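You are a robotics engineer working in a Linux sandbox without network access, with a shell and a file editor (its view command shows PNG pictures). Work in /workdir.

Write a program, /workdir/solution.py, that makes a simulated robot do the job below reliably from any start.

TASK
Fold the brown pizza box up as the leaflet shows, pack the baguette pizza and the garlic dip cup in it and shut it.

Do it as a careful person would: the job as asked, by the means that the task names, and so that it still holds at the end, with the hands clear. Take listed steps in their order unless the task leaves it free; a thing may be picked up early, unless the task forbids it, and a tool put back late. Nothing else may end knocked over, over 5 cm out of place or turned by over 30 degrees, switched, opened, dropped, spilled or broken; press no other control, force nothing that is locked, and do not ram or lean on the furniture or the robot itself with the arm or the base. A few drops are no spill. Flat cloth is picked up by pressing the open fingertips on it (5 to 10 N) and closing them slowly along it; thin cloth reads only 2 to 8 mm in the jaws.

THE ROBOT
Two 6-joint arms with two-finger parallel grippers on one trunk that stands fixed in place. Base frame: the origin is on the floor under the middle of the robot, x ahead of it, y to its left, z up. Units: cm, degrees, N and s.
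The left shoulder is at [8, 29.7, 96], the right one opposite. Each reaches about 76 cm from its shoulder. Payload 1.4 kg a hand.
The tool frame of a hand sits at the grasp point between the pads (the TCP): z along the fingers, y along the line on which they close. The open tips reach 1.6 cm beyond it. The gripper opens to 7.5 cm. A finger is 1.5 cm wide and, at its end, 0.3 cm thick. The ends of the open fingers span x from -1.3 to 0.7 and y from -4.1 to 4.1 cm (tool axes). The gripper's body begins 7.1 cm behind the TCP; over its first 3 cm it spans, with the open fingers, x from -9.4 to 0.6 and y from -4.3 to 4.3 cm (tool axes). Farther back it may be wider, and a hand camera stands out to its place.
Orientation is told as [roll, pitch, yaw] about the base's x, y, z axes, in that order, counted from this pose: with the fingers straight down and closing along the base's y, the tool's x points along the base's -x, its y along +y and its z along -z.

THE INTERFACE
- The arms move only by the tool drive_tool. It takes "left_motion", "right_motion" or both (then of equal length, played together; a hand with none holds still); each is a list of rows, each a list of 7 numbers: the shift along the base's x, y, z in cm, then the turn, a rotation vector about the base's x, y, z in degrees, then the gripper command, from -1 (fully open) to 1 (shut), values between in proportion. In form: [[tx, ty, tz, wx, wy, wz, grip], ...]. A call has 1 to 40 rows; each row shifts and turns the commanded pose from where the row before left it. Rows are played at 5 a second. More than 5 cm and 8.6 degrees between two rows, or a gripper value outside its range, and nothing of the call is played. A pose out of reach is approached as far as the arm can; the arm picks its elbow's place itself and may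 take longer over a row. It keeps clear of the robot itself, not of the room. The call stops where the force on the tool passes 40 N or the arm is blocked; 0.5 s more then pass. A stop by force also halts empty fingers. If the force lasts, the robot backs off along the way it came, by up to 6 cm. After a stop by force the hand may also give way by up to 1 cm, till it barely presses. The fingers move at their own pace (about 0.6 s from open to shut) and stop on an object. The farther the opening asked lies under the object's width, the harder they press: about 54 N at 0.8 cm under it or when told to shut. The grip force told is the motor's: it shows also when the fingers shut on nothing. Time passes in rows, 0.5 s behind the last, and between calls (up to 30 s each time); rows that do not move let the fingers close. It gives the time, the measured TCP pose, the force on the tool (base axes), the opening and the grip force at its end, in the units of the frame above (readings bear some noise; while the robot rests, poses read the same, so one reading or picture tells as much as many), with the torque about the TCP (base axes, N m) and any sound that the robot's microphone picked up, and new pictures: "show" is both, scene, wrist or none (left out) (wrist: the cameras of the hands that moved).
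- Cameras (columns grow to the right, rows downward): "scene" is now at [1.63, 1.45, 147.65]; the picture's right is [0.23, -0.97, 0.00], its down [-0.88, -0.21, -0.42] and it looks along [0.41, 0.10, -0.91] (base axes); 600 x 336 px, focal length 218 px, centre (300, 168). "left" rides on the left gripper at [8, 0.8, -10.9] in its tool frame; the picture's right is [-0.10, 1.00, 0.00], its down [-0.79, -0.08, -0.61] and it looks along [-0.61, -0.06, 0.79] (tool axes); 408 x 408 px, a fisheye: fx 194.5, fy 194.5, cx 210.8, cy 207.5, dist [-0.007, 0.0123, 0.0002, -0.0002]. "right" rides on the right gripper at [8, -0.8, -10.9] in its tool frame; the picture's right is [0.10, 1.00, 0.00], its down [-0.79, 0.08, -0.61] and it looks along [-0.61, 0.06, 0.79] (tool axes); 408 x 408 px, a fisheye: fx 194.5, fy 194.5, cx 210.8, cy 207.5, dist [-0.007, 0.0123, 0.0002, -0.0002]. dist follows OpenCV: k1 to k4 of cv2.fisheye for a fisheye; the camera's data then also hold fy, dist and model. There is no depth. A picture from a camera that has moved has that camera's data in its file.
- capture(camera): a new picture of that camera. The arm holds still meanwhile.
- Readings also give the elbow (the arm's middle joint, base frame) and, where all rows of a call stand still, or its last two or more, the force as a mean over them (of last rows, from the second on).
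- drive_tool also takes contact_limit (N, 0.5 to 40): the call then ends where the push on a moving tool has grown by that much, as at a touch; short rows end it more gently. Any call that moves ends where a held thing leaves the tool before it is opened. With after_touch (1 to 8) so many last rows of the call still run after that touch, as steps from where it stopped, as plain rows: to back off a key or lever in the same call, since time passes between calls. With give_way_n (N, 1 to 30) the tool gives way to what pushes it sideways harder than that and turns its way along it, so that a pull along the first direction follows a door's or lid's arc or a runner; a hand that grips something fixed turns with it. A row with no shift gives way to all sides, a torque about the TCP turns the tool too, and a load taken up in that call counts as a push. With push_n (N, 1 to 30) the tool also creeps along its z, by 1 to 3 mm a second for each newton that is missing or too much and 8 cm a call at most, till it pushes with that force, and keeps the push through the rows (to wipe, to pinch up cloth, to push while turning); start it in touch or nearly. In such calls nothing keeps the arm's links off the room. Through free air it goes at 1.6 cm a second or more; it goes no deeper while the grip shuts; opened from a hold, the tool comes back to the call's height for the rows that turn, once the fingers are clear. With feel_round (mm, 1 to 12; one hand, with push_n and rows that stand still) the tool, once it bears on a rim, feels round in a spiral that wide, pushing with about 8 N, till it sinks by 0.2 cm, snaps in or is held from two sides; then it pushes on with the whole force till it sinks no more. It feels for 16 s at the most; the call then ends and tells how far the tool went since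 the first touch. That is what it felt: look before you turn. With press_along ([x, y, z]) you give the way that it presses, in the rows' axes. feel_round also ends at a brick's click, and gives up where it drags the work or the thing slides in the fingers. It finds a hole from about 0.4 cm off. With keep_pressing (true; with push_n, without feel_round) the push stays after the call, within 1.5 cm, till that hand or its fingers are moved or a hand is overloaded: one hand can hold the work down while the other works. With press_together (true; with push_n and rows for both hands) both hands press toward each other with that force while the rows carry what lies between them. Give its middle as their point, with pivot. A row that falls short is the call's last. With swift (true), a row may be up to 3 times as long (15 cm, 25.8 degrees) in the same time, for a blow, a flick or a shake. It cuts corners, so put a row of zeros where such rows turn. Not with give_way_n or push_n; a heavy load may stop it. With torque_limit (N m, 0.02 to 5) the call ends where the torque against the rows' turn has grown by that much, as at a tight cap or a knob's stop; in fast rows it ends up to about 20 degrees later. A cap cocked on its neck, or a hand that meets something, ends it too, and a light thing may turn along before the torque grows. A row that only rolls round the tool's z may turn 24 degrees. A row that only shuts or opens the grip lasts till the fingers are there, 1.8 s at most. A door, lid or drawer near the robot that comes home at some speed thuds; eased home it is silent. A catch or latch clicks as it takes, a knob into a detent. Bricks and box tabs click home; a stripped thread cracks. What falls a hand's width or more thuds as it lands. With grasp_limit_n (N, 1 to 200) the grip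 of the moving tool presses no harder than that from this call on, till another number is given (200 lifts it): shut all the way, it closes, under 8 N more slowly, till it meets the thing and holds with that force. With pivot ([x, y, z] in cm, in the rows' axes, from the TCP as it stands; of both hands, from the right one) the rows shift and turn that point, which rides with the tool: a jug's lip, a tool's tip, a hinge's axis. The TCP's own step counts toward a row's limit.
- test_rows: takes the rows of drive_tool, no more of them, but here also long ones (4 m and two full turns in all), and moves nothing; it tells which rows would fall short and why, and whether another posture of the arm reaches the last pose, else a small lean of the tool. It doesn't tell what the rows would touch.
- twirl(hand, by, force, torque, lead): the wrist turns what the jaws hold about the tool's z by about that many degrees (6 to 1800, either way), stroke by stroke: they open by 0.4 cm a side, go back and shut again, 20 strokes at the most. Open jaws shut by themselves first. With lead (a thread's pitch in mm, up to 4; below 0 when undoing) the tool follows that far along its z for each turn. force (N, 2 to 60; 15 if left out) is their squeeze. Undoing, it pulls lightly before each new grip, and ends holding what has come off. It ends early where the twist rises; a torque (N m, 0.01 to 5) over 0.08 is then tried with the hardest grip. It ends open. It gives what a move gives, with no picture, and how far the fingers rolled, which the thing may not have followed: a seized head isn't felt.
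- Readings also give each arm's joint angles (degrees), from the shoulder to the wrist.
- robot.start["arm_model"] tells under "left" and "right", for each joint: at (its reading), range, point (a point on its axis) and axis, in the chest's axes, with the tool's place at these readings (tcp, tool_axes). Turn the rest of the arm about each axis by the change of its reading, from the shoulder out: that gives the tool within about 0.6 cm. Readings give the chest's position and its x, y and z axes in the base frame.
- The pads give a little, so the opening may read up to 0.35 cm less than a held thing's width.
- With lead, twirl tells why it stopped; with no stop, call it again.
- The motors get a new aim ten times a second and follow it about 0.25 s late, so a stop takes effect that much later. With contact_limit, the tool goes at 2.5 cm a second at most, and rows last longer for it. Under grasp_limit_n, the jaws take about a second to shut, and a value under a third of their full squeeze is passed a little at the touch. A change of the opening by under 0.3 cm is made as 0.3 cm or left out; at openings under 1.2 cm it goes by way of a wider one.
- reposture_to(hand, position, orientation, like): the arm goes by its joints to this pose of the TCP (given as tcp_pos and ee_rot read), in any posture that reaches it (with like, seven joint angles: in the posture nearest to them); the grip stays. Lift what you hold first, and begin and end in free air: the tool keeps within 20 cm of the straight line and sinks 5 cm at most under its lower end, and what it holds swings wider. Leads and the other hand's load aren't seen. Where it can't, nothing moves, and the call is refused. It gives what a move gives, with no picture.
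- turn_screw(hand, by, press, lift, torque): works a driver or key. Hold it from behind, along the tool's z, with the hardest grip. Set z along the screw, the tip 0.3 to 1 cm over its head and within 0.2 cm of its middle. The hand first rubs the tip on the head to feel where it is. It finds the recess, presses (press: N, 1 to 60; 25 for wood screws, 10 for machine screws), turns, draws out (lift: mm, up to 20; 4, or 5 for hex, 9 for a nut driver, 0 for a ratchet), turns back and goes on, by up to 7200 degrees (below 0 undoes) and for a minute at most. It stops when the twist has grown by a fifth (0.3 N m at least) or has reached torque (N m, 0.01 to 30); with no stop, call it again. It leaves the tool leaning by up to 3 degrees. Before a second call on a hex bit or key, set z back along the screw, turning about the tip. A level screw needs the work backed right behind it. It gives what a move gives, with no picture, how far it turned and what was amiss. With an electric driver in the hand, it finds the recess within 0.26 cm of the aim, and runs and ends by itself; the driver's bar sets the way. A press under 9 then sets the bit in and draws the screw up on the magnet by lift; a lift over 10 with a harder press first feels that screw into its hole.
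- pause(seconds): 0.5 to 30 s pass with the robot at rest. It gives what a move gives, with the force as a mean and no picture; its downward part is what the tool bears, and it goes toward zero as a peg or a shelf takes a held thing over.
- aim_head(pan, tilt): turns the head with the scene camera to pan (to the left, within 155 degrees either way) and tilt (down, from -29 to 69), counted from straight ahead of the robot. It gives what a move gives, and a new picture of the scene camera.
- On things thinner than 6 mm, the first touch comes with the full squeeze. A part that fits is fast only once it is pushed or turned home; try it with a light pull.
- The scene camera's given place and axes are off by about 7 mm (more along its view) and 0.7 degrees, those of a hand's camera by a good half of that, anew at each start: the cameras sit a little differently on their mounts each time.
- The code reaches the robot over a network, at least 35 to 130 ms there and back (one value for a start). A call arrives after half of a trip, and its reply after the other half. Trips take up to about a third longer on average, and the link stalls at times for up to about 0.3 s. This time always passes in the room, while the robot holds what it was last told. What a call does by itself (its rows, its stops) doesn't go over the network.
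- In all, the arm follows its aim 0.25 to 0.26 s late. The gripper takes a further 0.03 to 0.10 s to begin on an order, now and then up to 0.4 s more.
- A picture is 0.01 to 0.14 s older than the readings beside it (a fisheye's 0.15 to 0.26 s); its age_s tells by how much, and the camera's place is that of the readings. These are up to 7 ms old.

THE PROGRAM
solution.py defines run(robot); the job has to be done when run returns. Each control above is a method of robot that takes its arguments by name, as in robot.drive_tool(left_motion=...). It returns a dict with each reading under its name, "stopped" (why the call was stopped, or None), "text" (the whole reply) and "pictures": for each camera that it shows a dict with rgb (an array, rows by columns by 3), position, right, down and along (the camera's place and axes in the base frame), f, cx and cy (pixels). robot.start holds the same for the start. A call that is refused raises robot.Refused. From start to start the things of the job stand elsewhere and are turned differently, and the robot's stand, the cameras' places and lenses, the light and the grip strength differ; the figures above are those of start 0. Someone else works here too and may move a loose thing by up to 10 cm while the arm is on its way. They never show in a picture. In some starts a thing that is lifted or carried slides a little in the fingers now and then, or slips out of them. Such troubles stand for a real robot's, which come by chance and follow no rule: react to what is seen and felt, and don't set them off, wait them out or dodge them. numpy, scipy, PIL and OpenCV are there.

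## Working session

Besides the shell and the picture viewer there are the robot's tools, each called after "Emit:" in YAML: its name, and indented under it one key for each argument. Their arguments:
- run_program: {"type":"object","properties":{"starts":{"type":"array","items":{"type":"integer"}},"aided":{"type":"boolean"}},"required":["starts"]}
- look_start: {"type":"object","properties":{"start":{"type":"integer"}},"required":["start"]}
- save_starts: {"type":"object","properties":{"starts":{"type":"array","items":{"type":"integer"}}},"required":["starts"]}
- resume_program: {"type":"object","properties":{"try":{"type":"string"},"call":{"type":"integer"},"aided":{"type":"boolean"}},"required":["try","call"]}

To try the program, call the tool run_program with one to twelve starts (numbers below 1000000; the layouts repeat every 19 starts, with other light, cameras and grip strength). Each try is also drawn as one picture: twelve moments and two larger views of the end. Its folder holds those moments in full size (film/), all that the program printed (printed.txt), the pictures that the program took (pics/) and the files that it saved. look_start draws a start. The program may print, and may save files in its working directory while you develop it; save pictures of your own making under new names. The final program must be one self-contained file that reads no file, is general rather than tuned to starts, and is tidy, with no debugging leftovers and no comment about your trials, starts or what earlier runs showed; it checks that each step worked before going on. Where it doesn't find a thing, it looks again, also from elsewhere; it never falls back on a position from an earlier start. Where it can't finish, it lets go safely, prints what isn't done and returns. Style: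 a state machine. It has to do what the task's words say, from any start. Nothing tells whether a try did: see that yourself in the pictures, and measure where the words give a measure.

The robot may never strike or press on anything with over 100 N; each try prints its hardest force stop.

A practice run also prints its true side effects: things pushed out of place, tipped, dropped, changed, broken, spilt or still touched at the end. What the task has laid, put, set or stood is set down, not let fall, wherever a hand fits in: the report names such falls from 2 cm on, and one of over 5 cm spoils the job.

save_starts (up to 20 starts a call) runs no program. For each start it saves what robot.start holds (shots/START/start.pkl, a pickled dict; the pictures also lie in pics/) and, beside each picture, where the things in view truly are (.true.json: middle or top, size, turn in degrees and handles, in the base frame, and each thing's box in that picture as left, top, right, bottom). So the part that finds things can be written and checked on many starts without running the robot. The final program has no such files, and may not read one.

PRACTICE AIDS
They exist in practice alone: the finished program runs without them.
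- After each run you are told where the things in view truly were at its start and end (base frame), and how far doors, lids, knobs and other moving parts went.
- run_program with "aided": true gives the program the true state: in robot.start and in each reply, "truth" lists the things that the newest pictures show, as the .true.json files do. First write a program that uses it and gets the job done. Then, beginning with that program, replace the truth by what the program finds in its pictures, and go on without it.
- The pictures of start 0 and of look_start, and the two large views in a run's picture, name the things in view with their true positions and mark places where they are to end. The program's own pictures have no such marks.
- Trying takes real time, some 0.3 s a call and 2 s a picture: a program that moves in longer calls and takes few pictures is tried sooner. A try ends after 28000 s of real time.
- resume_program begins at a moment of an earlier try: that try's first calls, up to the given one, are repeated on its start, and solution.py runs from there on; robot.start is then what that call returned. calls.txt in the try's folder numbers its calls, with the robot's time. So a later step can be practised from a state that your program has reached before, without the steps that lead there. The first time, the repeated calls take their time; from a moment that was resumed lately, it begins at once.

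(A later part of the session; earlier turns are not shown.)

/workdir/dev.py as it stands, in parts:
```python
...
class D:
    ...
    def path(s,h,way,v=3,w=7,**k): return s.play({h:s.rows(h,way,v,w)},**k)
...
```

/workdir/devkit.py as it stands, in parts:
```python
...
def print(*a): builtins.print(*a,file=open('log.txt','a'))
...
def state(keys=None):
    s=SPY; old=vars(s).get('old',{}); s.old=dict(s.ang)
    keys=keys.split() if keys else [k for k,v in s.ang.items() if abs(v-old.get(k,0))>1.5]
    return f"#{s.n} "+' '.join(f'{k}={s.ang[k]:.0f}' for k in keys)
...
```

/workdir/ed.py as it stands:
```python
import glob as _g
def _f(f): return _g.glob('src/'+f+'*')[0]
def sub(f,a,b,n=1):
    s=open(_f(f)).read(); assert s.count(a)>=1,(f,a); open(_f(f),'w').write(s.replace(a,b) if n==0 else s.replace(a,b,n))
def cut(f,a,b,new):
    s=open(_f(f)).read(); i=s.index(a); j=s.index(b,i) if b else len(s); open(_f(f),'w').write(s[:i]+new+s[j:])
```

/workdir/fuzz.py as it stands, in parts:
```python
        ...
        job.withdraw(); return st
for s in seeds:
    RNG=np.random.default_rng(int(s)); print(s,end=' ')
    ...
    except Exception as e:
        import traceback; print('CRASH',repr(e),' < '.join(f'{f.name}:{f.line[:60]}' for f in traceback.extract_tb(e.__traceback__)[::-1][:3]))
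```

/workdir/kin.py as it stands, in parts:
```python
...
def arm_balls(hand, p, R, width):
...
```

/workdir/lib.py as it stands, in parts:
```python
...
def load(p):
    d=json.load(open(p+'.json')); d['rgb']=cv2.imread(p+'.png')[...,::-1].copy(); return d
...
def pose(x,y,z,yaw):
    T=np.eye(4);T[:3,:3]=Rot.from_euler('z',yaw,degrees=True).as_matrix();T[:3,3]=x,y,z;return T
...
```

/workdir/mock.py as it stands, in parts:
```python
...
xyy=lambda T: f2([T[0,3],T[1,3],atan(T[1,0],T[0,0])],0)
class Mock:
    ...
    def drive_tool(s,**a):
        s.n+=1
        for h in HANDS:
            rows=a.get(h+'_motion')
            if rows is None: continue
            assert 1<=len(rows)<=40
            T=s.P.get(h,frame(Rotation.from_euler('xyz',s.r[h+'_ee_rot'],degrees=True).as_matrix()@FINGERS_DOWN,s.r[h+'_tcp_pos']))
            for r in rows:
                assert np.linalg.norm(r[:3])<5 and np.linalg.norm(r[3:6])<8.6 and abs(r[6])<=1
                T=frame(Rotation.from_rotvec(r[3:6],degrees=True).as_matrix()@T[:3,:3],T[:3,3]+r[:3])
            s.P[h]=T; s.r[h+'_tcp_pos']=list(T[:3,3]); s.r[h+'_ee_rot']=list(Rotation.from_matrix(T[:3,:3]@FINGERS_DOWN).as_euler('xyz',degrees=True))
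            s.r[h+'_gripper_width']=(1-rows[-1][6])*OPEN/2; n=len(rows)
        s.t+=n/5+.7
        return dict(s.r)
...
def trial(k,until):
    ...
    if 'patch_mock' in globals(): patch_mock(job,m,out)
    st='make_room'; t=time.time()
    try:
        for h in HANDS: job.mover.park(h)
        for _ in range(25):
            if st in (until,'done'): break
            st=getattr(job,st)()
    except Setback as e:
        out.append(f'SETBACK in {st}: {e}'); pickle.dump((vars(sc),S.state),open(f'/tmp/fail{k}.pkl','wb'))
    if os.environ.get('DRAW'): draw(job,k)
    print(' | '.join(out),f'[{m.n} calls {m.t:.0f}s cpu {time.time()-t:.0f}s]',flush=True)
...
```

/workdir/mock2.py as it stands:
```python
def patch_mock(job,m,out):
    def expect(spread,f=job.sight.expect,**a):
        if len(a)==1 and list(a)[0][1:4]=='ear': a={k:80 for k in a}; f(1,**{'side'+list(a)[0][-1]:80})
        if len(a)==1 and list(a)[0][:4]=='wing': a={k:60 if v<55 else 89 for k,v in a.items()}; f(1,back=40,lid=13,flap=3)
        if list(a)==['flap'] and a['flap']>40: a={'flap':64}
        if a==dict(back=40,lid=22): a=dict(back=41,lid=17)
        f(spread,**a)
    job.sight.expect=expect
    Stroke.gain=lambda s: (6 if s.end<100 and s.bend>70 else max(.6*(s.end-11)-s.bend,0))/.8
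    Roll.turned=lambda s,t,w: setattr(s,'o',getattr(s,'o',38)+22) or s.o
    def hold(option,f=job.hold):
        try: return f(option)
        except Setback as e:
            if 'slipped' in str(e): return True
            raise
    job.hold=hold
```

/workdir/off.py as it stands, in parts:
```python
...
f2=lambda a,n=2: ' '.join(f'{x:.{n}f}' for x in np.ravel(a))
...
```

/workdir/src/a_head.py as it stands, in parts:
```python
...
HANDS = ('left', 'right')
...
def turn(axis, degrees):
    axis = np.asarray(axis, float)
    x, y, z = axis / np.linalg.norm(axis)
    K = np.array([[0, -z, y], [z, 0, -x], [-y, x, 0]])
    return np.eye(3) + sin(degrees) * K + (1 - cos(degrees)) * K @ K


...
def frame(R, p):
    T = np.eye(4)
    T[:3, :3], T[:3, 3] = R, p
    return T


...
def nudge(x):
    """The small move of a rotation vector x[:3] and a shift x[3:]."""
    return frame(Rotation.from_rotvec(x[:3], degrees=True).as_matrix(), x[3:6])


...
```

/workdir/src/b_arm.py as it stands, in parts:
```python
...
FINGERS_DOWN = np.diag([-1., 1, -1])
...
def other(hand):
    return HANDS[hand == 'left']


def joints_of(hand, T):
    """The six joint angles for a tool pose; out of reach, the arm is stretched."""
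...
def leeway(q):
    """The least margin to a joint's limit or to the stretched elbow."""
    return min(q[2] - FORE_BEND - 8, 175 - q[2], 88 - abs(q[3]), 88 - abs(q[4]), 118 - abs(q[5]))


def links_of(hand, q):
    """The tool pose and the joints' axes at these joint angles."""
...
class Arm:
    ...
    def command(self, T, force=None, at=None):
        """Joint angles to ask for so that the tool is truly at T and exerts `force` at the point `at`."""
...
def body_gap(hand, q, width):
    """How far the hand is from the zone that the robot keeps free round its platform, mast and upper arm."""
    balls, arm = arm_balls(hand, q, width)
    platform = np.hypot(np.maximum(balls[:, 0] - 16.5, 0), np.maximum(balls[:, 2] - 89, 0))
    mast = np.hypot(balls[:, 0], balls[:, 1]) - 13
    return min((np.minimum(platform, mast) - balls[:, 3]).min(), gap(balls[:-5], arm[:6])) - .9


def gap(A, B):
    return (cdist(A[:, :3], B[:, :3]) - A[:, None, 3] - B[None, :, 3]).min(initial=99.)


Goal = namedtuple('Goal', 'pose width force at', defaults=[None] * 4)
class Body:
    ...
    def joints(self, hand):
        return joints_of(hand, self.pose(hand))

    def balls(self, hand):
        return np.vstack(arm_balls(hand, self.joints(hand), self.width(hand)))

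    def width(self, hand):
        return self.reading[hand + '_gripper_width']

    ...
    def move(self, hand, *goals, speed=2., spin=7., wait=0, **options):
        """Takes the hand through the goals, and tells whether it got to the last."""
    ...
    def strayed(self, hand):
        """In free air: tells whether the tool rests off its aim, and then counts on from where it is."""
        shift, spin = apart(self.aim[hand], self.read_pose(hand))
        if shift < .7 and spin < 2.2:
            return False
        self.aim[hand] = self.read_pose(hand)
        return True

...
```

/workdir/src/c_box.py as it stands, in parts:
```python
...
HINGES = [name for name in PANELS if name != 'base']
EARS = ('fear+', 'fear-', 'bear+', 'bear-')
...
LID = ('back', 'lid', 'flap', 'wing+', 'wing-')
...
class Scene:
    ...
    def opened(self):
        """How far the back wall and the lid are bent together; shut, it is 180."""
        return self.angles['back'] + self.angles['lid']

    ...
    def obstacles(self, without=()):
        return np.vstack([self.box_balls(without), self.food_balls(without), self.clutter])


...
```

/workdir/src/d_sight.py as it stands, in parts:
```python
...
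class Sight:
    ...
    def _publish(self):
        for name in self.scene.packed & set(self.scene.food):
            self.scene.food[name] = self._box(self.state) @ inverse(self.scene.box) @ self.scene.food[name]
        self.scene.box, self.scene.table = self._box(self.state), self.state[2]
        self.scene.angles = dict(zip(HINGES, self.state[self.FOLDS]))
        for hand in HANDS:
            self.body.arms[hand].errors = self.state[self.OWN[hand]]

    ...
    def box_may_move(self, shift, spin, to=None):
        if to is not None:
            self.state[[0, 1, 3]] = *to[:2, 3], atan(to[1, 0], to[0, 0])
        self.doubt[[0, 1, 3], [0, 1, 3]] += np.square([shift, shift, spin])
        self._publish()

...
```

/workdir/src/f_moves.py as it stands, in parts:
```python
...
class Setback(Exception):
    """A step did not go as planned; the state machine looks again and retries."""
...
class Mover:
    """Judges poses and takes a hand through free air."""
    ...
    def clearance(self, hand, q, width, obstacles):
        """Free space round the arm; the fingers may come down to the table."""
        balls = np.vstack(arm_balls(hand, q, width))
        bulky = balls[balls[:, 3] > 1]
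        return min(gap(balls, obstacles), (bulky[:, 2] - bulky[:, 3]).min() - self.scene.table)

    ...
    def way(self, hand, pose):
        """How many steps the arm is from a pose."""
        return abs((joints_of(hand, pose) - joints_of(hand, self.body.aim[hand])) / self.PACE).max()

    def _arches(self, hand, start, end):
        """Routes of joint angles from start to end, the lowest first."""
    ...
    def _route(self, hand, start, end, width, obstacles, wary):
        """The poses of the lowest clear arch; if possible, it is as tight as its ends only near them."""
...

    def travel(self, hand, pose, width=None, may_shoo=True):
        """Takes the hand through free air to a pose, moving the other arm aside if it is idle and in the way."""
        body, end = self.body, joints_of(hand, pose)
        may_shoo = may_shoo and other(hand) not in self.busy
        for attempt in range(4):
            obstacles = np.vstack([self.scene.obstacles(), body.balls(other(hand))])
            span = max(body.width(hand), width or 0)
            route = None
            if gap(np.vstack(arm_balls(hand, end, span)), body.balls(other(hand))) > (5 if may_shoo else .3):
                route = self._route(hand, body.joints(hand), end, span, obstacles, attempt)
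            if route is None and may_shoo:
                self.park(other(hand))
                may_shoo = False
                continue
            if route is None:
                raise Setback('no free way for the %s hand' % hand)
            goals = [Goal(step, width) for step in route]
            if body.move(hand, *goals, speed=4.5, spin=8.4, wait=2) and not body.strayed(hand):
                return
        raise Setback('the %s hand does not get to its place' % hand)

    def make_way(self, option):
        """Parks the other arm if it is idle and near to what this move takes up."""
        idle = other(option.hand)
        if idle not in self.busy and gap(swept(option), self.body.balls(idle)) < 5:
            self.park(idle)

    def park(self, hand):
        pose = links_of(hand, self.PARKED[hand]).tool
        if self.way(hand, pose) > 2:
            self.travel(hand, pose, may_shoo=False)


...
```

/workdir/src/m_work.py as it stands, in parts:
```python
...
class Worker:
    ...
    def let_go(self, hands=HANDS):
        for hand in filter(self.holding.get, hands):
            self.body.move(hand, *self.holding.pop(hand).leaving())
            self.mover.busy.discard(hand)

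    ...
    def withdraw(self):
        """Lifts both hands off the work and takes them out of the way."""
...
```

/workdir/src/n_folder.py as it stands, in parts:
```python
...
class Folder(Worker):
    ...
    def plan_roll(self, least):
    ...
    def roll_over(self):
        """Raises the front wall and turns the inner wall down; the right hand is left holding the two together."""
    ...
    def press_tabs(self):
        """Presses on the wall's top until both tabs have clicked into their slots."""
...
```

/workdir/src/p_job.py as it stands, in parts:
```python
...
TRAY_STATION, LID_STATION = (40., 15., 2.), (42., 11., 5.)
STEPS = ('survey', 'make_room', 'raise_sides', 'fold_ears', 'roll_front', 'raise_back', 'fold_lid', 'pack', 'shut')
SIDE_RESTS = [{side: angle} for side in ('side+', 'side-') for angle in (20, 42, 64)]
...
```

```bash
cd /workdir && cat > dead.py <<'E'
# looks for deadlocks after the roll: random stations, real arm errors
import sys
seed=int(sys.argv[1]); N=int(sys.argv[2]); sys.argv=['m','done']
exec(open('mock.py').read())
import builtins; builtins.CLASSES=globals()
fs=[]
for f in sorted(glob.glob('runs/10[13]_*/state_*.pkl')):
    if pickle.load(open(f,'rb'))[3]=='roll_front': fs.append(f)
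rng=np.random.default_rng(seed); bad=0; done=0
for it in range(N):
    f=fs[-1] if it%2 else rng.choice(fs); job=state(f); m=Mock(0); b=job.body; b.robot=m
    for h in HANDS:
        T=links_of(h,b.arms[h].command(links_of(h,Mover.PARKED[h]).tool)).tool; b.aim[h]=m.P[h]=T
        m.r[h+'_tcp_pos']=list(T[:3,3]); m.r[h+'_ee_rot']=list(Rotation.from_matrix(T[:3,:3]@FINGERS_DOWN).as_euler('xyz',degrees=True))
    b.reading=dict(m.r); S,sc=job.sight,job.scene; job.holding={}; job.mover.busy=set(); out=[]
    S.observe=lambda *a,**k: True; S.shoot=lambda c:c; job.spot_food=lambda s:None; job.tend_bench=lambda:None; sc.food={}
    S.box_may_move(0,0,frame(turn(Z,rng.uniform(-6,8)),[rng.uniform(39,48),rng.uniform(12,20),sc.table]) if it%4<2 else frame(turn(Z,rng.normal(-2,1.5)),[rng.normal(45.7,.6),rng.normal(17.3,.6),sc.table]))
    def pw(h,roll,f=job.pinch_wall): f(h,roll); b.reading[h+'_gripper_width']=m.r[h+'_gripper_width']=.9; b.clicks=-4
    job.pinch_wall=pw; patch_mock(job,m,out)
    if not job.plan_roll(0): continue
    try: job.roll_over(); job.press_tabs()
    except Setback as e: print(it,xyy(sc.box),e); continue
    job.let_go()
    for h in HANDS: b.move(h,Goal(b.pose(h)@nudge(rng.normal(0,[1.5,1.5,1.5,.4,.4,.4]))))
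    job.withdraw(); done+=1
    stuck=[h for h in HANDS if job.mover.way(h,links_of(h,Mover.PARKED[h]).tool)>3]
    if stuck:
        bad+=1; print(it,f,xyy(sc.box),stuck,'gap',f2(gap(b.balls('left'),b.balls('right'))),[f2(b.joints(h),0) for h in HANDS],flush=True)
        pickle.dump((f,vars(sc),S.state,{h:b.aim[h] for h in HANDS},dict(m.r,pictures=None)),open(f'/tmp/dead_{seed}_{it}.pkl','wb'))
print(bad,'of',done)
E
export OMP_NUM_THREADS=1 OPENBLAS_NUM_THREADS=1; time (python3 dead.py 1 60 > /tmp/d1 2>&1 & python3 dead.py 2 60 > /tmp/d2 2>&1; wait); cat /tmp/d1 /tmp/d2 | cut -c1-220
```

```text
34 runs/103_start145/state_299.pkl 45 17 -2 ['left', 'right'] gap 0.05 ['-17 61 47 69 -9 -75', '48 48 67 52 -15 47']
1 of 27
0 of 26
real	0m21.318s
user	0m39.618s
sys	0m0.265s
```

```bash
cd /workdir && cat > t.py <<'E'
import sys
F=sys.argv[1]; sys.argv=['m','done']
exec(open('mock.py').read())
f,v,x,aim,r=pickle.load(open(F,'rb')); job=state(f); b=job.body; job.sight.state=x; job.sight._publish(); vars(job.scene).update(v); b.aim=aim; b.reading=r
M=job.mover
for h in HANDS:
    ob=np.vstack([job.scene.obstacles(),b.balls(other(h))]); w=b.width(h)
    print(h,f2(b.pose(h)[:3,3],1),w,f2(M.clearance(h,b.joints(h),w,ob)))
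    for a,route in zip(M.ARCHES,M._arches(h,b.joints(h),M.PARKED[h])):
        print('  ',a,f2([M.clearance(h,q,w,ob) for q in route[:9]],1),'body',f2(min(body_gap(h,b.arms[h].command(links_of(h,q).tool),w) for q in route),1))
E
python3 t.py /tmp/dead_1_34.pkl
```

```text
left 51.9 8.6 83.8 0.0 0.05
   (0, 0, 0) 0.9 0.2 -1.5 -2.0 -1.0 0.8 3.0 5.2 7.5 body 6.7
   (0, 0, 3) 1.1 2.1 0.8 -1.4 -2.7 -2.1 -0.3 2.0 4.4 body 6.4
   (0, 0, 6) 1.0 1.8 2.3 2.6 2.4 0.4 -1.2 -1.6 -0.6 body 5.6
   (5, 0, 4) 0.1 0.1 0.0 0.0 -0.0 -0.1 0.7 1.2 -0.2 body 6.7
   (0, 5, 3) 1.1 -0.1 -1.6 -1.8 -0.6 1.4 3.6 6.0 8.3 body 6.7
   (0, 0, 10) 0.6 1.2 1.3 1.4 1.5 0.9 -0.5 -2.1 -2.2 body 5.4
   (0, 9, 5) 1.0 0.6 -1.1 -1.9 -1.2 0.5 2.7 4.9 7.3 body 6.7
   (8, 0, 10) 0.3 0.7 1.0 1.4 1.8 1.7 -0.6 -2.1 -2.0 body 5.9
   (-8, 0, 10) 0.5 0.6 0.4 0.4 -0.4 -1.4 -2.2 -2.8 -3.7 body 6.2
   (0, 14, 8) 1.1 0.6 -0.9 -1.4 -0.7 0.9 3.1 5.5 7.9 body 6.0
   (0, 0, 15) 1.0 1.7 2.0 1.6 0.9 -0.5 0.2 -0.3 0.2 body 5.5
   (-6, 10, 14) 1.0 1.0 -0.8 -2.3 -3.3 -3.1 -2.0 -0.4 1.3 body 6.4
   (0, 0, 20) 1.5 2.2 1.7 0.8 -0.8 -1.9 0.1 1.7 2.2 body 5.6
   (-12, 0, 20) 1.2 1.2 1.1 -0.3 -2.4 -4.5 -4.3 -3.9 -4.6 body 6.0
   (-6, 0, 26) 1.9 2.1 0.2 -1.5 -1.2 -0.2 0.4 1.5 3.1 body 5.6
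right 39.7 5.7 84.5 7.5 0.05
   (0, 0, 0) -1.5 -2.5 -2.0 -1.0 0.7 2.8 4.9 7.1 9.5 body 5.6
   (0, 0, 3) -0.6 -1.0 -1.1 -1.0 -2.8 -1.2 0.8 2.9 5.2 body 5.5
   (0, 0, 6) -0.7 -1.5 -1.9 0.2 0.0 -1.7 -0.5 1.6 3.7 body 4.8
   (5, 0, 4) -0.8 -1.7 -2.5 -2.8 -2.4 -2.5 -2.7 -2.7 -1.9 body 5.6
   (0, 5, 3) -0.6 -0.8 -0.9 -0.7 -2.7 -1.4 0.6 2.7 4.7 body 5.6
   (0, 0, 10) -0.8 -1.5 -2.2 -2.3 -1.9 -1.1 1.3 1.4 -0.4 body 5.5
   (0, 9, 5) -0.7 -1.0 -1.2 -1.1 -1.5 -1.3 -0.3 0.8 2.7 body 5.6
   (8, 0, 10) -0.8 -1.5 -2.1 -2.4 -2.2 -2.1 -2.6 -3.0 -3.3 body 5.6
   (-8, 0, 10) -0.3 -0.6 -1.2 -0.7 -0.5 1.2 2.6 4.5 5.6 body 4.4
   (0, 14, 8) -0.9 -1.5 -1.3 -1.9 -1.6 -0.2 1.4 3.1 4.8 body 5.6
   (0, 0, 15) -0.9 -1.5 -2.0 -2.8 -3.3 -3.7 -3.8 -3.7 -3.3 body 5.6
   (-6, 10, 14) -0.4 0.0 1.0 1.8 2.6 3.5 4.5 5.8 7.1 body 5.6
   (0, 0, 20) -1.0 -1.5 -2.4 -2.9 -3.1 -2.9 -2.4 -1.5 -0.5 body 5.6
   (-12, 0, 20) -1.5 -2.6 -2.9 -2.0 -0.2 1.0 1.7 2.8 4.0 body 3.0
   (-6, 0, 26) -0.9 -2.3 -3.0 -3.0 -2.7 -2.1 -0.9 -1.2 -0.9 body 5.5
```

```bash
cd /workdir && cat > e.py <<'E'
from ed import *
cut('f_','    def travel','    def make_way','''    def _back_off(self, hand, obstacles):
        """Shifts a hemmed-in hand step by step to where it has more room; tells whether it has moved."""
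        pose, width = self.body.pose(hand), self.body.width(hand)

        def room(shift):
            moved = frame(np.eye(3), shift) @ pose
            asked = self.body.arms[hand].command(moved)
            return min(self.clearance(hand, joints_of(hand, moved), width, obstacles), 5, leeway(asked) + 2,
                       body_gap(hand, asked, width) + 2) - np.linalg.norm(shift) / 20

        shifts = [np.zeros(3)]
        for _ in range(8):
            shifts.append(max(shifts[-1] + np.mgrid[-1:2, -1:2, 0:2].reshape(3, -1).T, key=room))
        goals = [Goal(frame(np.eye(3), shift) @ pose) for shift in shifts]
        return shifts[-1].any() and self.body.move(hand, *goals, wait=2)

    def travel(self, hand, pose, width=None, may_shoo=True):
        """Takes the hand through free air to a pose, moving the other arm aside if it is idle and in the way."""
        body, end = self.body, joints_of(hand, pose)
        may_shoo = may_shoo and other(hand) not in self.busy
        for attempt in range(4):
            obstacles = np.vstack([self.scene.obstacles(), body.balls(other(hand))])
            span = max(body.width(hand), width or 0)
            route = None
            if gap(np.vstack(arm_balls(hand, end, span)), body.balls(other(hand))) > (5 if may_shoo else .3):
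                route = self._route(hand, body.joints(hand), end, span, obstacles, attempt)
            if route is not None:
                goals = [Goal(step, width) for step in route]
                if body.move(hand, *goals, speed=4.5, spin=8.4, wait=2) and not body.strayed(hand):
                    return
            elif may_shoo:
                self.park(other(hand))
                may_shoo = False
            elif not self._back_off(hand, obstacles):
                raise Setback('no free way for the %s hand' % hand)
        raise Setback('the %s hand does not get to its place' % hand)

''')
E
python3 e.py
sed -i 's/^rng=np.random.default_rng(seed); bad=0; done=0/rng=np.random.default_rng(seed); bad=0; done=0\n_bo=Mover._back_off\ndef bo(s,h,o):\n    p=s.body.pose(h); g=gap(s.body.balls("left"),s.body.balls("right")); r=_bo(s,h,o); print("back off",h,r,f2((s.body.pose(h)-p)[:3,3],0),f2([g,gap(s.body.balls("left"),s.body.balls("right"))],1)); return r\nMover._back_off=bo/' dead.py
export OMP_NUM_THREADS=1 OPENBLAS_NUM_THREADS=1; time (python3 dead.py 1 600 > /tmp/d1 2>&1 & python3 dead.py 2 600 > /tmp/d2 2>&1; wait); cat /tmp/d1 /tmp/d2 | cut -c1-220
```

```text
back off left True 4 4 2 0.1 3.0
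back off left True 2 0 1 0.9 2.4
back off left False 0 0 0 2.4 2.4
back off left True 1 3 2 0.9 2.7
back off left False 0 0 0 2.7 2.7
back off left True -0 1 4 0.7 2.7
back off left False 0 0 0 2.7 2.7
back off left True -0 1 1 1.1 2.2
back off left False 0 0 0 2.2 2.2
back off right True -5 -3 2 2.2 5.2
back off left True 2 4 2 1.0 3.6
back off left True -0 1 3 0.6 2.2
back off left False 0 0 0 2.2 2.2
back off left True 1 0 0 1.6 2.1
back off left False 0 0 0 2.1 2.1
back off left True 1 2 0 2.0 2.9
back off left True 3 3 3 0.9 3.2
back off left True -0 2 4 -0.6 2.3
back off left False 0 0 0 2.3 2.3
back off right True -6 -4 1 2.3 5.2
back off left True 1 2 4 0.4 2.9
back off left False 0 0 0 2.9 2.9
back off left True 2 3 4 0.5 3.6
back off left False 0 0 0 3.6 3.6
back off left True -0 -1 0 1.9 2.4
back off left False 0 0 0 2.4 2.4
back off left True 2 3 2 1.1 3.3
back off left True 2 3 1 1.0 2.9
back off left True 1 2 2 1.0 2.7
back off left True 4 4 2 1.1 4.0
back off left True 3 4 2 0.7 3.5
0 of 227
back off left True -0 1 3 0.4 2.2
back off left False 0 0 0 2.2 2.2
back off right True -5 -3 2 2.2 5.2
back off left True -0 1 3 0.4 2.4
back off left False 0 0 0 2.4 2.4
back off right True -5 -3 2 2.4 5.1
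back off left True 2 4 2 0.8 2.8
back off left True 1 0 1 2.1 3.0
back off left True -0 1 3 1.3 2.9
back off left False 0 0 0 2.9 2.9
back off left True -0 1 4 0.4 2.9
back off left False 0 0 0 2.9 2.9
back off right True -5 -3 1 2.9 5.2
back off left True 1 3 2 0.5 2.6
back off left False 0 0 0 2.6 2.6
back off left True 1 2 2 0.3 2.5
back off left False 0 0 0 2.5 2.5
back off right True -5 -3 1 2.5 5.2
back off left True -0 1 3 0.7 2.4
back off left False 0 0 0 2.4 2.4
back off right True -5 -3 1 2.4 5.0
back off left True 1 0 2 0.7 2.5
back off left False 0 0 0 2.5 2.5
back off left True 2 3 3 1.0 3.5
0 of 237
real	3m7.248s
user	5m58.043s
sys	0m0.616s
```

```bash
cd /workdir && grep -h "^===" runs/101_start{125,128,131,136}/log.txt | cut -c1-150; ls runs/*/state_2[0-9].pkl | wc -l; sed -n 1,120p src/n_folder.py
```

```text
=== make_room at #23 t=49 #23 
=== raise_sides at #71 t=163 #71 
=== fold_ears at #230 t=540 #230 
=== roll_front at #312 t=744 #312 
=== raise_back at #404 t=963 #404 
=== fold_lid at #503 t=1178 #503 
=== fold_lid at #559 t=1327 #559 
=== fold_lid at #595 t=1428 #595 
=== fold_lid at #615 t=1472 #615 
=== pack at #625 t=1500 #625 lid=15
=== shut at #670 t=1626 #670 
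=== done at #694 t=1711 #694 
=== make_room at #23 t=56 #23 
=== raise_sides at #39 t=88 #39 
=== fold_ears at #163 t=384 #163 
=== roll_front at #248 t=603 #248 
=== roll_front at #297 t=708 #297 fear-=85 top=47 front=57 fear+=86
=== roll_front at #334 t=795 #334 
=== roll_front at #363 t=861 #363 
=== raise_back at #401 t=962 #401 
=== fold_lid at #477 t=1149 #477 
=== fold_lid at #518 t=1276 #518 
=== fold_lid at #555 t=1380 #555 
=== fold_lid at #575 t=1423 #575 
=== pack at #576 t=1423 #576 
=== shut at #622 t=1549 #622 bear+=82
=== done at #648 t=1641 #648 
=== make_room at #23 t=56 #23 
=== raise_sides at #52 t=122 #52 
=== fold_ears at #179 t=451 #179 
=== roll_front at #262 t=674 #262 
=== raise_back at #327 t=825 #327 
=== fold_lid at #393 t=991 #393 
=== fold_lid at #429 t=1101 #429 
=== fold_lid at #470 t=1217 #470 
=== fold_lid at #491 t=1267 #491 
=== pack at #492 t=1267 #492 
=== shut at #541 t=1426 #541 
=== done at #568 t=1521 #568 
=== make_room at #23 t=61 #23 
=== raise_sides at #58 t=140 #58 
=== fold_ears at #197 t=485 #197 
=== fold_ears at #226 t=542 #226 
=== roll_front at #357 t=896 #357 
=== raise_back at #475 t=1203 #475 
=== fold_lid at #565 t=1408 #565 
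=== fold_lid at #605 t=1542 #605 
=== fold_lid at #646 t=1696 #646 
=== fold_lid at #669 t=1756 #669 
=== pack at #670 t=1756 #670 
=== shut at #719 t=1905 #719 
=== done at #744 t=1991 #744 
111


# ---------------------------------------------------------------- the steps of the folding

ROLLS = (0, -15, 15, -28, 28)


class Folder(Worker):
    """Plans and carries out each kind of fold."""

    def __init__(self, robot):
        super().__init__(robot)
        self.misses = Counter()  # strokes that left their flap as it was
        self.front_raised = False

    def bend_of(self, name):
        return sum(self.scene.angles[panel] for panel in FLAPS[name].panels)

    def plan_stroke(self, name, goal, least):
        flap, bend = FLAPS[name], self.bend_of(name)
        needed = .6 if bend > 65 and goal < 100 else 1
        rolls = ROLLS[:1] if bend < 7.5 and len(flap.panels) == 1 else ROLLS  # only a level tip catches a flat edge
        strokes = [(Stroke(self.scene.box, flap, bend, goal, along, roll, flip, needed * effort),
                    3 * (1 - effort) + abs(roll) / 70 + abs(along) / 25)
                   for flip in (1, -1) for roll in rolls
                   for along in (0, -flap.spread, flap.spread) for effort in (1, .92)]
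        options = [Option(hand, stroke, cost + self.mover.way(hand, stroke.hover().pose) / 150
                          + .4 * self.misses[name, hand, stroke.choices[:3]])
                   for stroke, cost in strokes if self.scene.within_edges(stroke.tip) > 2.2 + 3 * least
                   for hand in HANDS]
        moving = flap.panels + (EARS if name.startswith('side') else ())
        return self.mover.choose(options, self.scene.obstacles(moving), least=least)

    def stroke(self, name, goal):
        """One stroke towards the overbend `goal`; gives the bend that it aimed at."""
        flap, body = FLAPS[name], self.body
        option = self.planned(lambda least: self.plan_stroke(name, goal, least))
        if not self.approach(option):
            return 0
        hand, stroke = option.hand, Stroke(self.scene.box, flap, option.move.bend, goal, *option.move.choices)
        body.move(hand, stroke.hover(), stroke.landing()[0], speed=2.5)
        down = body.move(hand, *stroke.landing()[1:], speed=.6, wait=1)
        stroke.anchor(body.pose(hand), body.width(hand))
        if down and body.move(hand, *stroke.taking(), speed=.6, wait=4, grasp_limit_n=8):
            if stroke.bend < 30 and body.squeeze(hand) > 4:
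                stroke.feel(body.pose(hand), body.width(hand))
            body.move(hand, *stroke.bending(), speed=1.3, spin=3.5, wait=25 if stroke.end > 135 else 3,
                      grasp_limit_n=stroke.squeeze)
        body.move(hand, *stroke.leaving(), wait=1)
        self.sight.box_may_move(.3, 1)
        self.sight.expect(max(stroke.gain() / 2, 5), **{flap.panels[-1]: stroke.bend + .8 * stroke.gain()})
        if name.startswith('side') and stroke.end > 140:  # the floor has bent its ears back
            self.sight.expect(4.5, **dict.fromkeys(ears_of(name), EarSweep.SPLAYED))
        self.inspect(flap.panels[-1], hands=[hand])
        self.misses[name, hand, stroke.choices[:3]] += self.bend_of(name) < stroke.bend + .3 * stroke.gain()
        return stroke.end

    def crease(self, name, wanted, goal):
        """Strokes a flap until it stays bent by `wanted`; `goal` is the overbend that should do it."""
        for _ in range(14):
            self.inspect(FLAPS[name].panels[-1])
            before = self.bend_of(name)
            if before >= wanted:
                return
            if self.stroke(name, goal) >= goal and self.bend_of(name) > min(before + 2, wanted - 8):
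                goal = min(goal + (wanted + 2 - self.bend_of(name)) / .58, 168)
        raise Setback('the %s does not stay bent' % name)

    def straighten(self, side):
        """Brings a side upright again that the work on its ears has pushed out."""
        for least in (84, 81, 79):
            self.inspect(side)
            if self.bend_of(side) < least:
                self.stroke(side, 92)

    # The ears

    def plan_ear(self, ear, end, least):
        scene, hand = self.scene, 'left' if ear[0] == 'b' else 'right'
        side, (away, home) = 'side' + ear[-1], self.own_side(hand)
        out = (1 if ear[-1] == '+' else -1) * scene.box[:3, 0]
        axes = [(R, cost + .3 * (R[:, 2] @ away > -.1))
                for R, cost in free_axes([away, unit(away + out), out, home], (10, 20, 30))]
        room = scene.obstacles((ear, side)), scene.box_balls(set(PANELS) - {side}), least
        starts = [(sweep, cost, sweep.tipping()) for R, cost in axes for sweep in [EarSweep(scene, ear, 85, R, R)]]
        first = self.mover.choose([Option(hand, sweep, cost + 2 * tipping) for sweep, cost, tipping in starts
                                   if tipping < sweep.MOST_TIPPING], *room)
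        if first is None:
            return None
        R0 = first.move.R0
        turns = [np.degrees(Rotation.from_matrix(R @ R0.T).magnitude()) for R, _ in axes]
        whole = self.mover.choose([Option(hand, sweep, cost / 2 + by / 200 + sweep.touch(end)[3] / 3)
                                   for (R, cost), by in zip(axes, turns) if by < 110
                                   for sweep in [EarSweep(scene, ear, end, R0, R)]], *room)
        spots = [(0, v if hand == 'right' else -v, CARD) for v in (4, 7)]
        hold = whole and self.plan_hold(other(hand), spots, -20 * Z, swept(whole), least)
        return hold and (whole, hold)

    def sweep_ear(self, ear, wanted, end):
        scene, body, sight, side = self.scene, self.body, self.sight, 'side' + ear[-1]
        for _ in range(5):
            self.inspect(ear, side, within=3)
            if scene.angles[ear] >= wanted:
                return
            if scene.angles[side] < 72 and max(map(scene.angles.get, ears_of(side))) < 30:
                self.crease(side, 82, 150)
            elif scene.angles[side] < 72:
                self.straighten(side)
            hand, planned, _ = self.set_up(lambda least: self.plan_ear(ear, end, least))
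            sweep = EarSweep(scene, ear, end, planned.R0, planned.R1)
            if body.move(hand, *sweep.starting(), speed=1.2):
                body.move(hand, *sweep.ending(), speed=1.2, wait=10)
            body.move(hand, *sweep.leaving(), wait=1)
            sight.box_may_move(.3, 1.5)
            sight.may_bend(5, **{side: 1})
            sight.expect(28, **{ear: 58})
            self.let_go()
            self.inspect(ear, side, within=3)
            if scene.angles[ear] > 50:
                end = min(end + (wanted + 4 - scene.angles[ear]) / .58, 172)
```

```bash
cd /workdir && sed -n 221,366p src/n_folder.py
```

```text
    def lift_lid(self):
        """Bends the back wall and the lid up past upright; they then stay raised at a slant."""
        scene, body, sight = self.scene, self.body, self.sight
        for attempt in range(5):
            if scene.opened() > 38:
                break
            if scene.opened() < LidPush.LOWEST:
                self.crease('flap', 9 + 3 * attempt, 33 + 6 * attempt)  # only so that a fingertip gets under it
            hand, move, _ = self.set_up(self.plan_lid)
            move.box = scene.box
            if isinstance(move, LidLift):
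                body.move(hand, move.hover(), move.taking()[0])
                if body.move(hand, *move.taking()[1:], speed=.5, wait=1):
                    body.move(hand, Goal(width=0.), wait=6, grasp_limit_n=20)
                    body.move(hand, *move.lifting(), spin=5, wait=8)
                    body.move(hand, *move.lowering(), spin=5, wait=1)
                body.move(hand, *move.leaving())
                sight.expect(3, back=14, lid=5)
            else:
                body.move(hand, *move.pushing(), spin=5, wait=40)
                body.move(hand, *move.leaving(55), speed=3, wait=1)
                sight.expect(5, back=40, lid=22)
            sight.box_may_move(.3, 1.5)
            sight.may_bend(8, back=1, lid=.2)
            sight.may_bend(3, flap=1)
            self.let_go()
            self.inspect('back', 'lid', within=3)
        if scene.opened() <= 38 or scene.angles['back'] < 23:
            raise Setback('the back wall does not stay up')

    # The wings and the flap

    def plan_fold(self, name, goal, least):
        scene, bend, side = self.scene, self.scene.angles[name], 1 if name[-1] == '+' else -1
        if name == 'flap':
            moves = [(FlapTurn(scene, goal, roll, flip), abs(roll) / 100)
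                     for roll in (*ROLLS, 38, -38) for flip in (1, -1)]
        else:  # the wrist cannot roll all the way in one grip; for the second one, the hand faces the other way
            grips = ([(side, 105, slants) for slants in ((5, 5), (-18, 5), (-18, 20), (-26, 5))] if bend < 45 else
                     [(-side, goal, slants) for slants in ((22, 22), (22, 14), (35, 14), (10, 22))])
            moves = [(WingTurn(scene, name, flip, bend + lag, end, carry, slants, way_in),
                      lag / 50 + abs(carry) / 60 + np.ptp(slants) / 100)
                     for flip, end, slants in grips for lag in (0, 15, 30, 42) for carry in (0, 15, -15, 30)
                     for way_in in WingTurn.WAYS_IN]
        option = self.mover.choose([Option('left', *move) for move in moves], scene.obstacles(LID), least=least)
        return self.with_floor_held(option, scene.lid_balls(60, 90), least)

    def close_in(self, hand, move):
        """Takes the open jaws round a panel, and makes up for how far the arm comes to rest off its aim."""
        move.aim_at(self.scene)
        wanted = move.taking()[-1].pose
        arrived = self.body.move(hand, *move.taking(), speed=1.2, spin=4, wait=2)
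        for _ in range(2):
            miss = (wanted - self.body.pose(hand))[:3, 3]
            if arrived and .2 < np.linalg.norm(miss) < 1.5:
                move.box = frame(np.eye(3), miss) @ move.box
                arrived = self.body.move(hand, move.taking()[-1], wait=3)
        return arrived

    def fold_in(self, name, wanted, goal, seconds):
        """Bends a wing or the flap of the raised lid until it stays bent by `wanted`.

        An overbend to `goal` that is held for so many `seconds` should do it.
        """
        scene, body, sight = self.scene, self.body, self.sight
        for _ in range(6):
            self.inspect(name, 'back', 'lid')
            before, followed = scene.angles[name], False
            if before >= wanted:
                return
            hand, move, _ = self.set_up(lambda least: self.plan_fold(name, goal, least))
            if self.close_in(hand, move):
                body.move(hand, Goal(width=0.), wait=6, grasp_limit_n=36)
                if body.move(hand, *move.bending(), speed=1, spin=4, wait=5 * seconds):
                    followed = body.width(hand) < .5
                    body.move(hand, *move.easing(), speed=1, spin=5, wait=1)
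                body.move(hand, Goal(width=move.WIDE), wait=3)
            body.move(hand, *move.leaving(), speed=1.5, spin=5, wait=1)
            sight.box_may_move(.3, 1.5)
            sight.may_bend(4, back=1, lid=.2)
            sight.may_bend(7, flap=1)
            sight.expect(max((move.rest - before) / 2, 5), **{name: before + .8 * (move.rest - before)})
            self.let_go()
            self.inspect(name, 'back', 'lid')
            if followed and move.end >= goal and scene.angles[name] > wanted - 8:
                goal = min(goal + (wanted + 2 - scene.angles[name]) / .58, 160)
        raise Setback('the %s does not stay bent' % name)

    # Shutting

    def plan_shut(self, least):
        scene = self.scene
        for u in (3.5, -3.5):
            options = [Option('left', LidShut(scene, u, rolls, 1), cost) for rolls, cost in LidPush.ROLLS]
            shut = self.mover.choose(options, np.vstack([scene.food_balls(), scene.clutter]), least=least)
            if shut:
                avoid = np.vstack([scene.lid_balls(130, 145, 160), swept(shut)])
                hold = self.plan_hold('right', [(-2.2 * u, -8.8, 4.65)], -12 * Z, avoid, least, (40, 50, 58), FRONT)
                if hold:
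                    return shut, hold
        return None

    def shut_lid(self):
        """Leads the flap in and presses the lid home; it backs out if the hand on the front wall loses its hold."""
        body = self.body
        hand, shut, _ = self.set_up(self.plan_shut)
        self.reseat('right')
        shut.box, seat, gone = self.scene.box, body.pose('right'), []
        body.move(hand, *shut.pushing(), spin=5, wait=3)
        for goals in (shut.reaching(), shut.bending(), shut.entering()):
            gone += goals
            arrived = body.move(hand, *goals, speed=1, spin=4, wait=2, grasp_limit_n=12)
            if not arrived or apart(seat, body.pose('right'))[0] > 1.1:
                body.move(hand, *gone[::-1], speed=1, spin=4)
                break
        else:
            self.let_go()
            body.move(hand, *shut.closing(), speed=.6, spin=4, wait=45)
            body.move(hand, shut.pressing(0), shut.pressing(0, 1.5), speed=.4)
        body.move(hand, *shut.leaving(78), speed=3, wait=1)
        self.sight.expect(1, **shut.SPRUNG)  # the hands must get clear even if the lid has followed them up
        self.withdraw()
        self.sight.expect(1.2, **shut.HOME)

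    # Packing

    def spine_in_box(self, name):
        return Layout.spine(name, inverse(self.scene.box) @ self.scene.food[name])

    def inside(self, name):
        """Tells whether the food lies on the box's floor, clear of the walls."""
        return abs(self.spine_in_box(name) - [0, .2]).max() + FOOD[name].width / 2 < 8.3

    def berths(self, name):
        """Places in the box for a food, each with its cost. The baguette has most room aslant, off the middle."""
        if name == 'baguette':
            spots = [(*(side * np.clip(room, 0, 3) * [1 if yaw > 90 else -1, 1]), yaw, .8 * max(-room.min(), 0))
                     for yaw in (0, 22, 45, 68, 90, 112, 135, 158) for side in (1, -1)
                     for room in [4.4 - 4.9 * abs(np.array([cos(yaw), sin(yaw)]))]]
        else:
            taken = self.spine_in_box('baguette')
            spots = [(u, v, 0, max(7.8 - room, 0) / 3 + np.hypot(u, v) / 20)
                     for u in np.linspace(-4.3, 4.3, 5) for v in np.linspace(-4.3, 4.3, 5)
                     for room in [cdist([(u, v + .4)], taken).min()] if room > 6.1]
        return [(self.scene.box @ frame(turn(Z, yaw), [u, v + .4, CARD]), cost)
                for u, v, yaw, cost in sorted(spots, key=lambda spot: spot[3])]
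```

```bash
cd /workdir && cat > fuzz2.py <<'E'
# fuzz2.py first last: the mock with real arm errors, drift, scattered rests, and a moved thing
import sys
A,B=map(int,sys.argv[1:3]); sys.argv=['f']
src=open('fuzz.py').read()
exec(src[:src.index('for s in seeds')])
import builtins; builtins.CLASSES=globals()
if not os.path.exists('armerr.pkl'):
    E={}
    for f in sorted(glob.glob('runs/*/state_*.pkl'),key=lambda f:(f.split('/')[1],int(f.split('_')[-1][:-4]))):
        try: x=pickle.load(open(f,'rb'))[4].sight.state
        except Exception: continue
        if len(x)==74: E[f.split('start')[1].split('/')[0]]=x[18:68]
    pickle.dump(list(E.values()),open('armerr.pkl','wb'))
ERR=pickle.load(open('armerr.pkl','rb'))
base2=patch_mock
def patch_mock(job,m,out):
    (base2 if RNG.random()<.6 else base)(job,m,out); S,sc,rng=job.sight,job.scene,RNG
    S.state[18:68]=ERR[rng.integers(len(ERR))]; S._publish()
    def may(shift,spin,to=None,f=S.box_may_move):
        f(shift,spin,to)
        if shift: f(0,0,sc.box@frame(turn(Z,rng.normal(0,.6*spin)),[*rng.normal(0,min(.7*shift,.5),2),0]))
    def expect(spread,f=S.expect,**a):
        f(spread,**a)
        for k in (['back','lid'] if any(k in LID for k in a) and sc.opened()<100 and sc.opened()>40 else [])+[k for k in a if k in EARS and sc.angles[k]>60]:
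            S.state[4+HINGES.index(k)]+=rng.normal(0,3) if k in LID else rng.uniform(-3,12)
        S._publish()
    def bo(h,o,f=job.mover._back_off): r=f(h,o); out.append(f'backoff {job.step} {h} {r}'); return r
    S.box_may_move,S.expect,job.mover._back_off=may,expect,bo
for s in range(A,B):
    RNG=np.random.default_rng(s); print(s,end=' ')
    try: trial(s%19,'done')
    except Exception as e:
        import traceback; print('CRASH',repr(e),' < '.join(f'{f.name}:{f.line[:60]}' for f in traceback.extract_tb(e.__traceback__)[::-1][:3]),flush=True)
E
export OMP_NUM_THREADS=1 OPENBLAS_NUM_THREADS=1; time python3 fuzz2.py 0 3 | cut -c1-400
```

```text
Traceback (most recent call last):
  File "/workdir/fuzz2.py", line 9, in <module>
    for f in sorted(glob.glob('runs/*/state_*.pkl'),key=lambda f:(f.split('/')[1],int(f.split('_')[-1][:-4]))):
             ~~~~~~^^^^^^^^^^^^^^^^^^^^^^^^^^^^^^^^^^^^^^^^^^^^^^^^^^^^^^^^^^^^^^^^^^^^^^^^^^^^^^^^^^^^^^^^^^^
  File "/workdir/fuzz2.py", line 9, in <lambda>
    for f in sorted(glob.glob('runs/*/state_*.pkl'),key=lambda f:(f.split('/')[1],int(f.split('_')[-1][:-4]))):
                                                                                  ~~~^^^^^^^^^^^^^^^^^^^^^^^
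ValueError: invalid literal for int() with base 10: 'h'

real	0m0.522s
user	0m0.425s
sys	0m0.054s
```

```bash
cd /workdir && sed -i "s#runs/\*/state_\*.pkl'),key#runs/*/state_*[0-9].pkl'),key#" fuzz2.py; export OMP_NUM_THREADS=1 OPENBLAS_NUM_THREADS=1; time python3 fuzz2.py 0 3 | cut -c1-400; python3 -c "
import pickle; print(len(pickle.load(open('armerr.pkl','rb'))))"
```

```text
0 0: edge 24.0 -17.5 | slide>40 15 2 | bag 42 -3 174 (273)>56 -7 -150 | roll -5 -15 | slide>42 11 6 | bag 56 -7 -150 (16)>42 13 -127 | cup 61 14 0 (1)>48 8 8 [324 calls 1207s cpu 24s]
1 1: edge 31.5 -21.0 | slide>41 15 2 | bag 42 -14 46 (100)>42 -18 0 | slide>43 17 2 | roll -5 -22 | slide>42 11 6 | bag 42 -18 0 (16) | !!baguette to 46 -14 0 | (the baguette has been moved) | bag 46 -14 0 (16)>41 13 47 | cup 69 -14 0 (1)>46 8 2 [343 calls 1296s cpu 26s]
2 2: edge 19.5 -18.5 | slide>40 15 2 | bag 30 -2 141 (2)>28 -10 120 | !!box in fold_ears to 33 16 -2 | slide>34 17 -2 | bag 28 -10 120 (95)>31 -15 180 | slide>38 17 2 | slide>41 19 2 | roll -5 -15 | slide>42 11 6 | (the arms cannot reach for the next move) | (the arms cannot reach for the next move) | (the arms cannot reach for the next move) | (the arms cannot reach for the next move) | SETBACK i
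88
real	1m44.528s
user	1m42.121s
sys	0m0.235s
```

```bash
cd /workdir && sed -i "s#open(f'/tmp/fail{k}.pkl','wb')#open(f'/tmp/fail{globals().get(\"s\",k)}.pkl','wb')#" mock.py; export OMP_NUM_THREADS=1 OPENBLAS_NUM_THREADS=1; (python3 fuzz2.py 2 40 > /tmp/f1 2>&1 & python3 fuzz2.py 40 78 > /tmp/f2 2>&1; wait); cat /tmp/f1 /tmp/f2 | wc -l; grep -h -E "SETBACK|CRASH" /tmp/f1 /tmp/f2 | sed 's/(the arms cannot reach for the next move)/(reach)/g' | cut -c1-420
```

```text
Still running in the background as job /tmp/bash_jobs.1000/1bcd67dc7d71 (pid 7879).
```

```bash
cd /workdir; cat /tmp/f1 /tmp/f2 | wc -l; grep -h -E "SETBACK|CRASH" /tmp/f1 /tmp/f2 | sed 's/(the arms cannot reach for the next move)/(reach)/g' | cut -c1-420; grep -c backoff /tmp/f1 /tmp/f2
```

```text
76
2 2: edge 19.5 -18.5 | slide>40 15 2 | bag 30 -2 141 (2)>28 -10 120 | !!box in fold_ears to 33 16 -2 | slide>34 17 -2 | bag 28 -10 120 (95)>31 -15 180 | slide>38 17 2 | slide>41 19 2 | roll -5 -15 | slide>42 11 6 | (reach) | (reach) | (reach) | (reach) | SETBACK in fold_lid: the arms cannot reach for the next move [299 calls 1050s cpu 54s]
3 3: edge 20.0 -22.5 | slide>40 17 2 | !!box in raise_sides to 42 25 -2 | slide>42 21 -6 | roll -5 -15 | slide>42 11 6 | (reach) | (reach) | (reach) | (reach) | SETBACK in fold_lid: the arms cannot reach for the next move [268 calls 990s cpu 38s]
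12 12: edge 35.0 -16.5 | slide>45 15 2 | bag 47 -7 20 (40)>61 -8 30 | roll -5 -22 | slide>45 11 2 | slide>46 7 2 | (reach) | (reach) | (reach) | (reach) | SETBACK in fold_lid: the arms cannot reach for the next move [282 calls 1031s cpu 31s]
15 CRASH AttributeError("'Job' object has no attribute 'fails'") step: < trial: < <module>:try: trial(s%19,'done')
48 10: edge 20.0 -25.0 | slide>40 15 2 | slide>39 13 2 | roll -5 -15 | slide>42 11 6 | (reach) | (reach) | (reach) | (reach) | SETBACK in fold_lid: the arms cannot reach for the next move [270 calls 1020s cpu 31s]
53 15: edge 23.0 -17.0 | slide>39 15 2 | bag 29 -8 39 (21) | !!baguette to 33 -10 39 | (the baguette has been moved) | slide>39 15 2 | bag 33 -10 39 (21)>55 -14 0 | cup 46 -5 0 (18)>28 -10 0 | slide>37 17 2 | slide>38 19 2 | slide>38 21 10 | roll -5 -15 | slide>42 11 6 | (reach) | (reach) | (reach) | (reach) | SETBACK in fold_lid: the arms cannot reach for the next move [299 calls 1089s cpu 48s]
56 CRASH AttributeError("'Job' object has no attribute 'fails'") step: < trial: < <module>:try: trial(s%19,'done')
/tmp/f1:0
/tmp/f2:0
```

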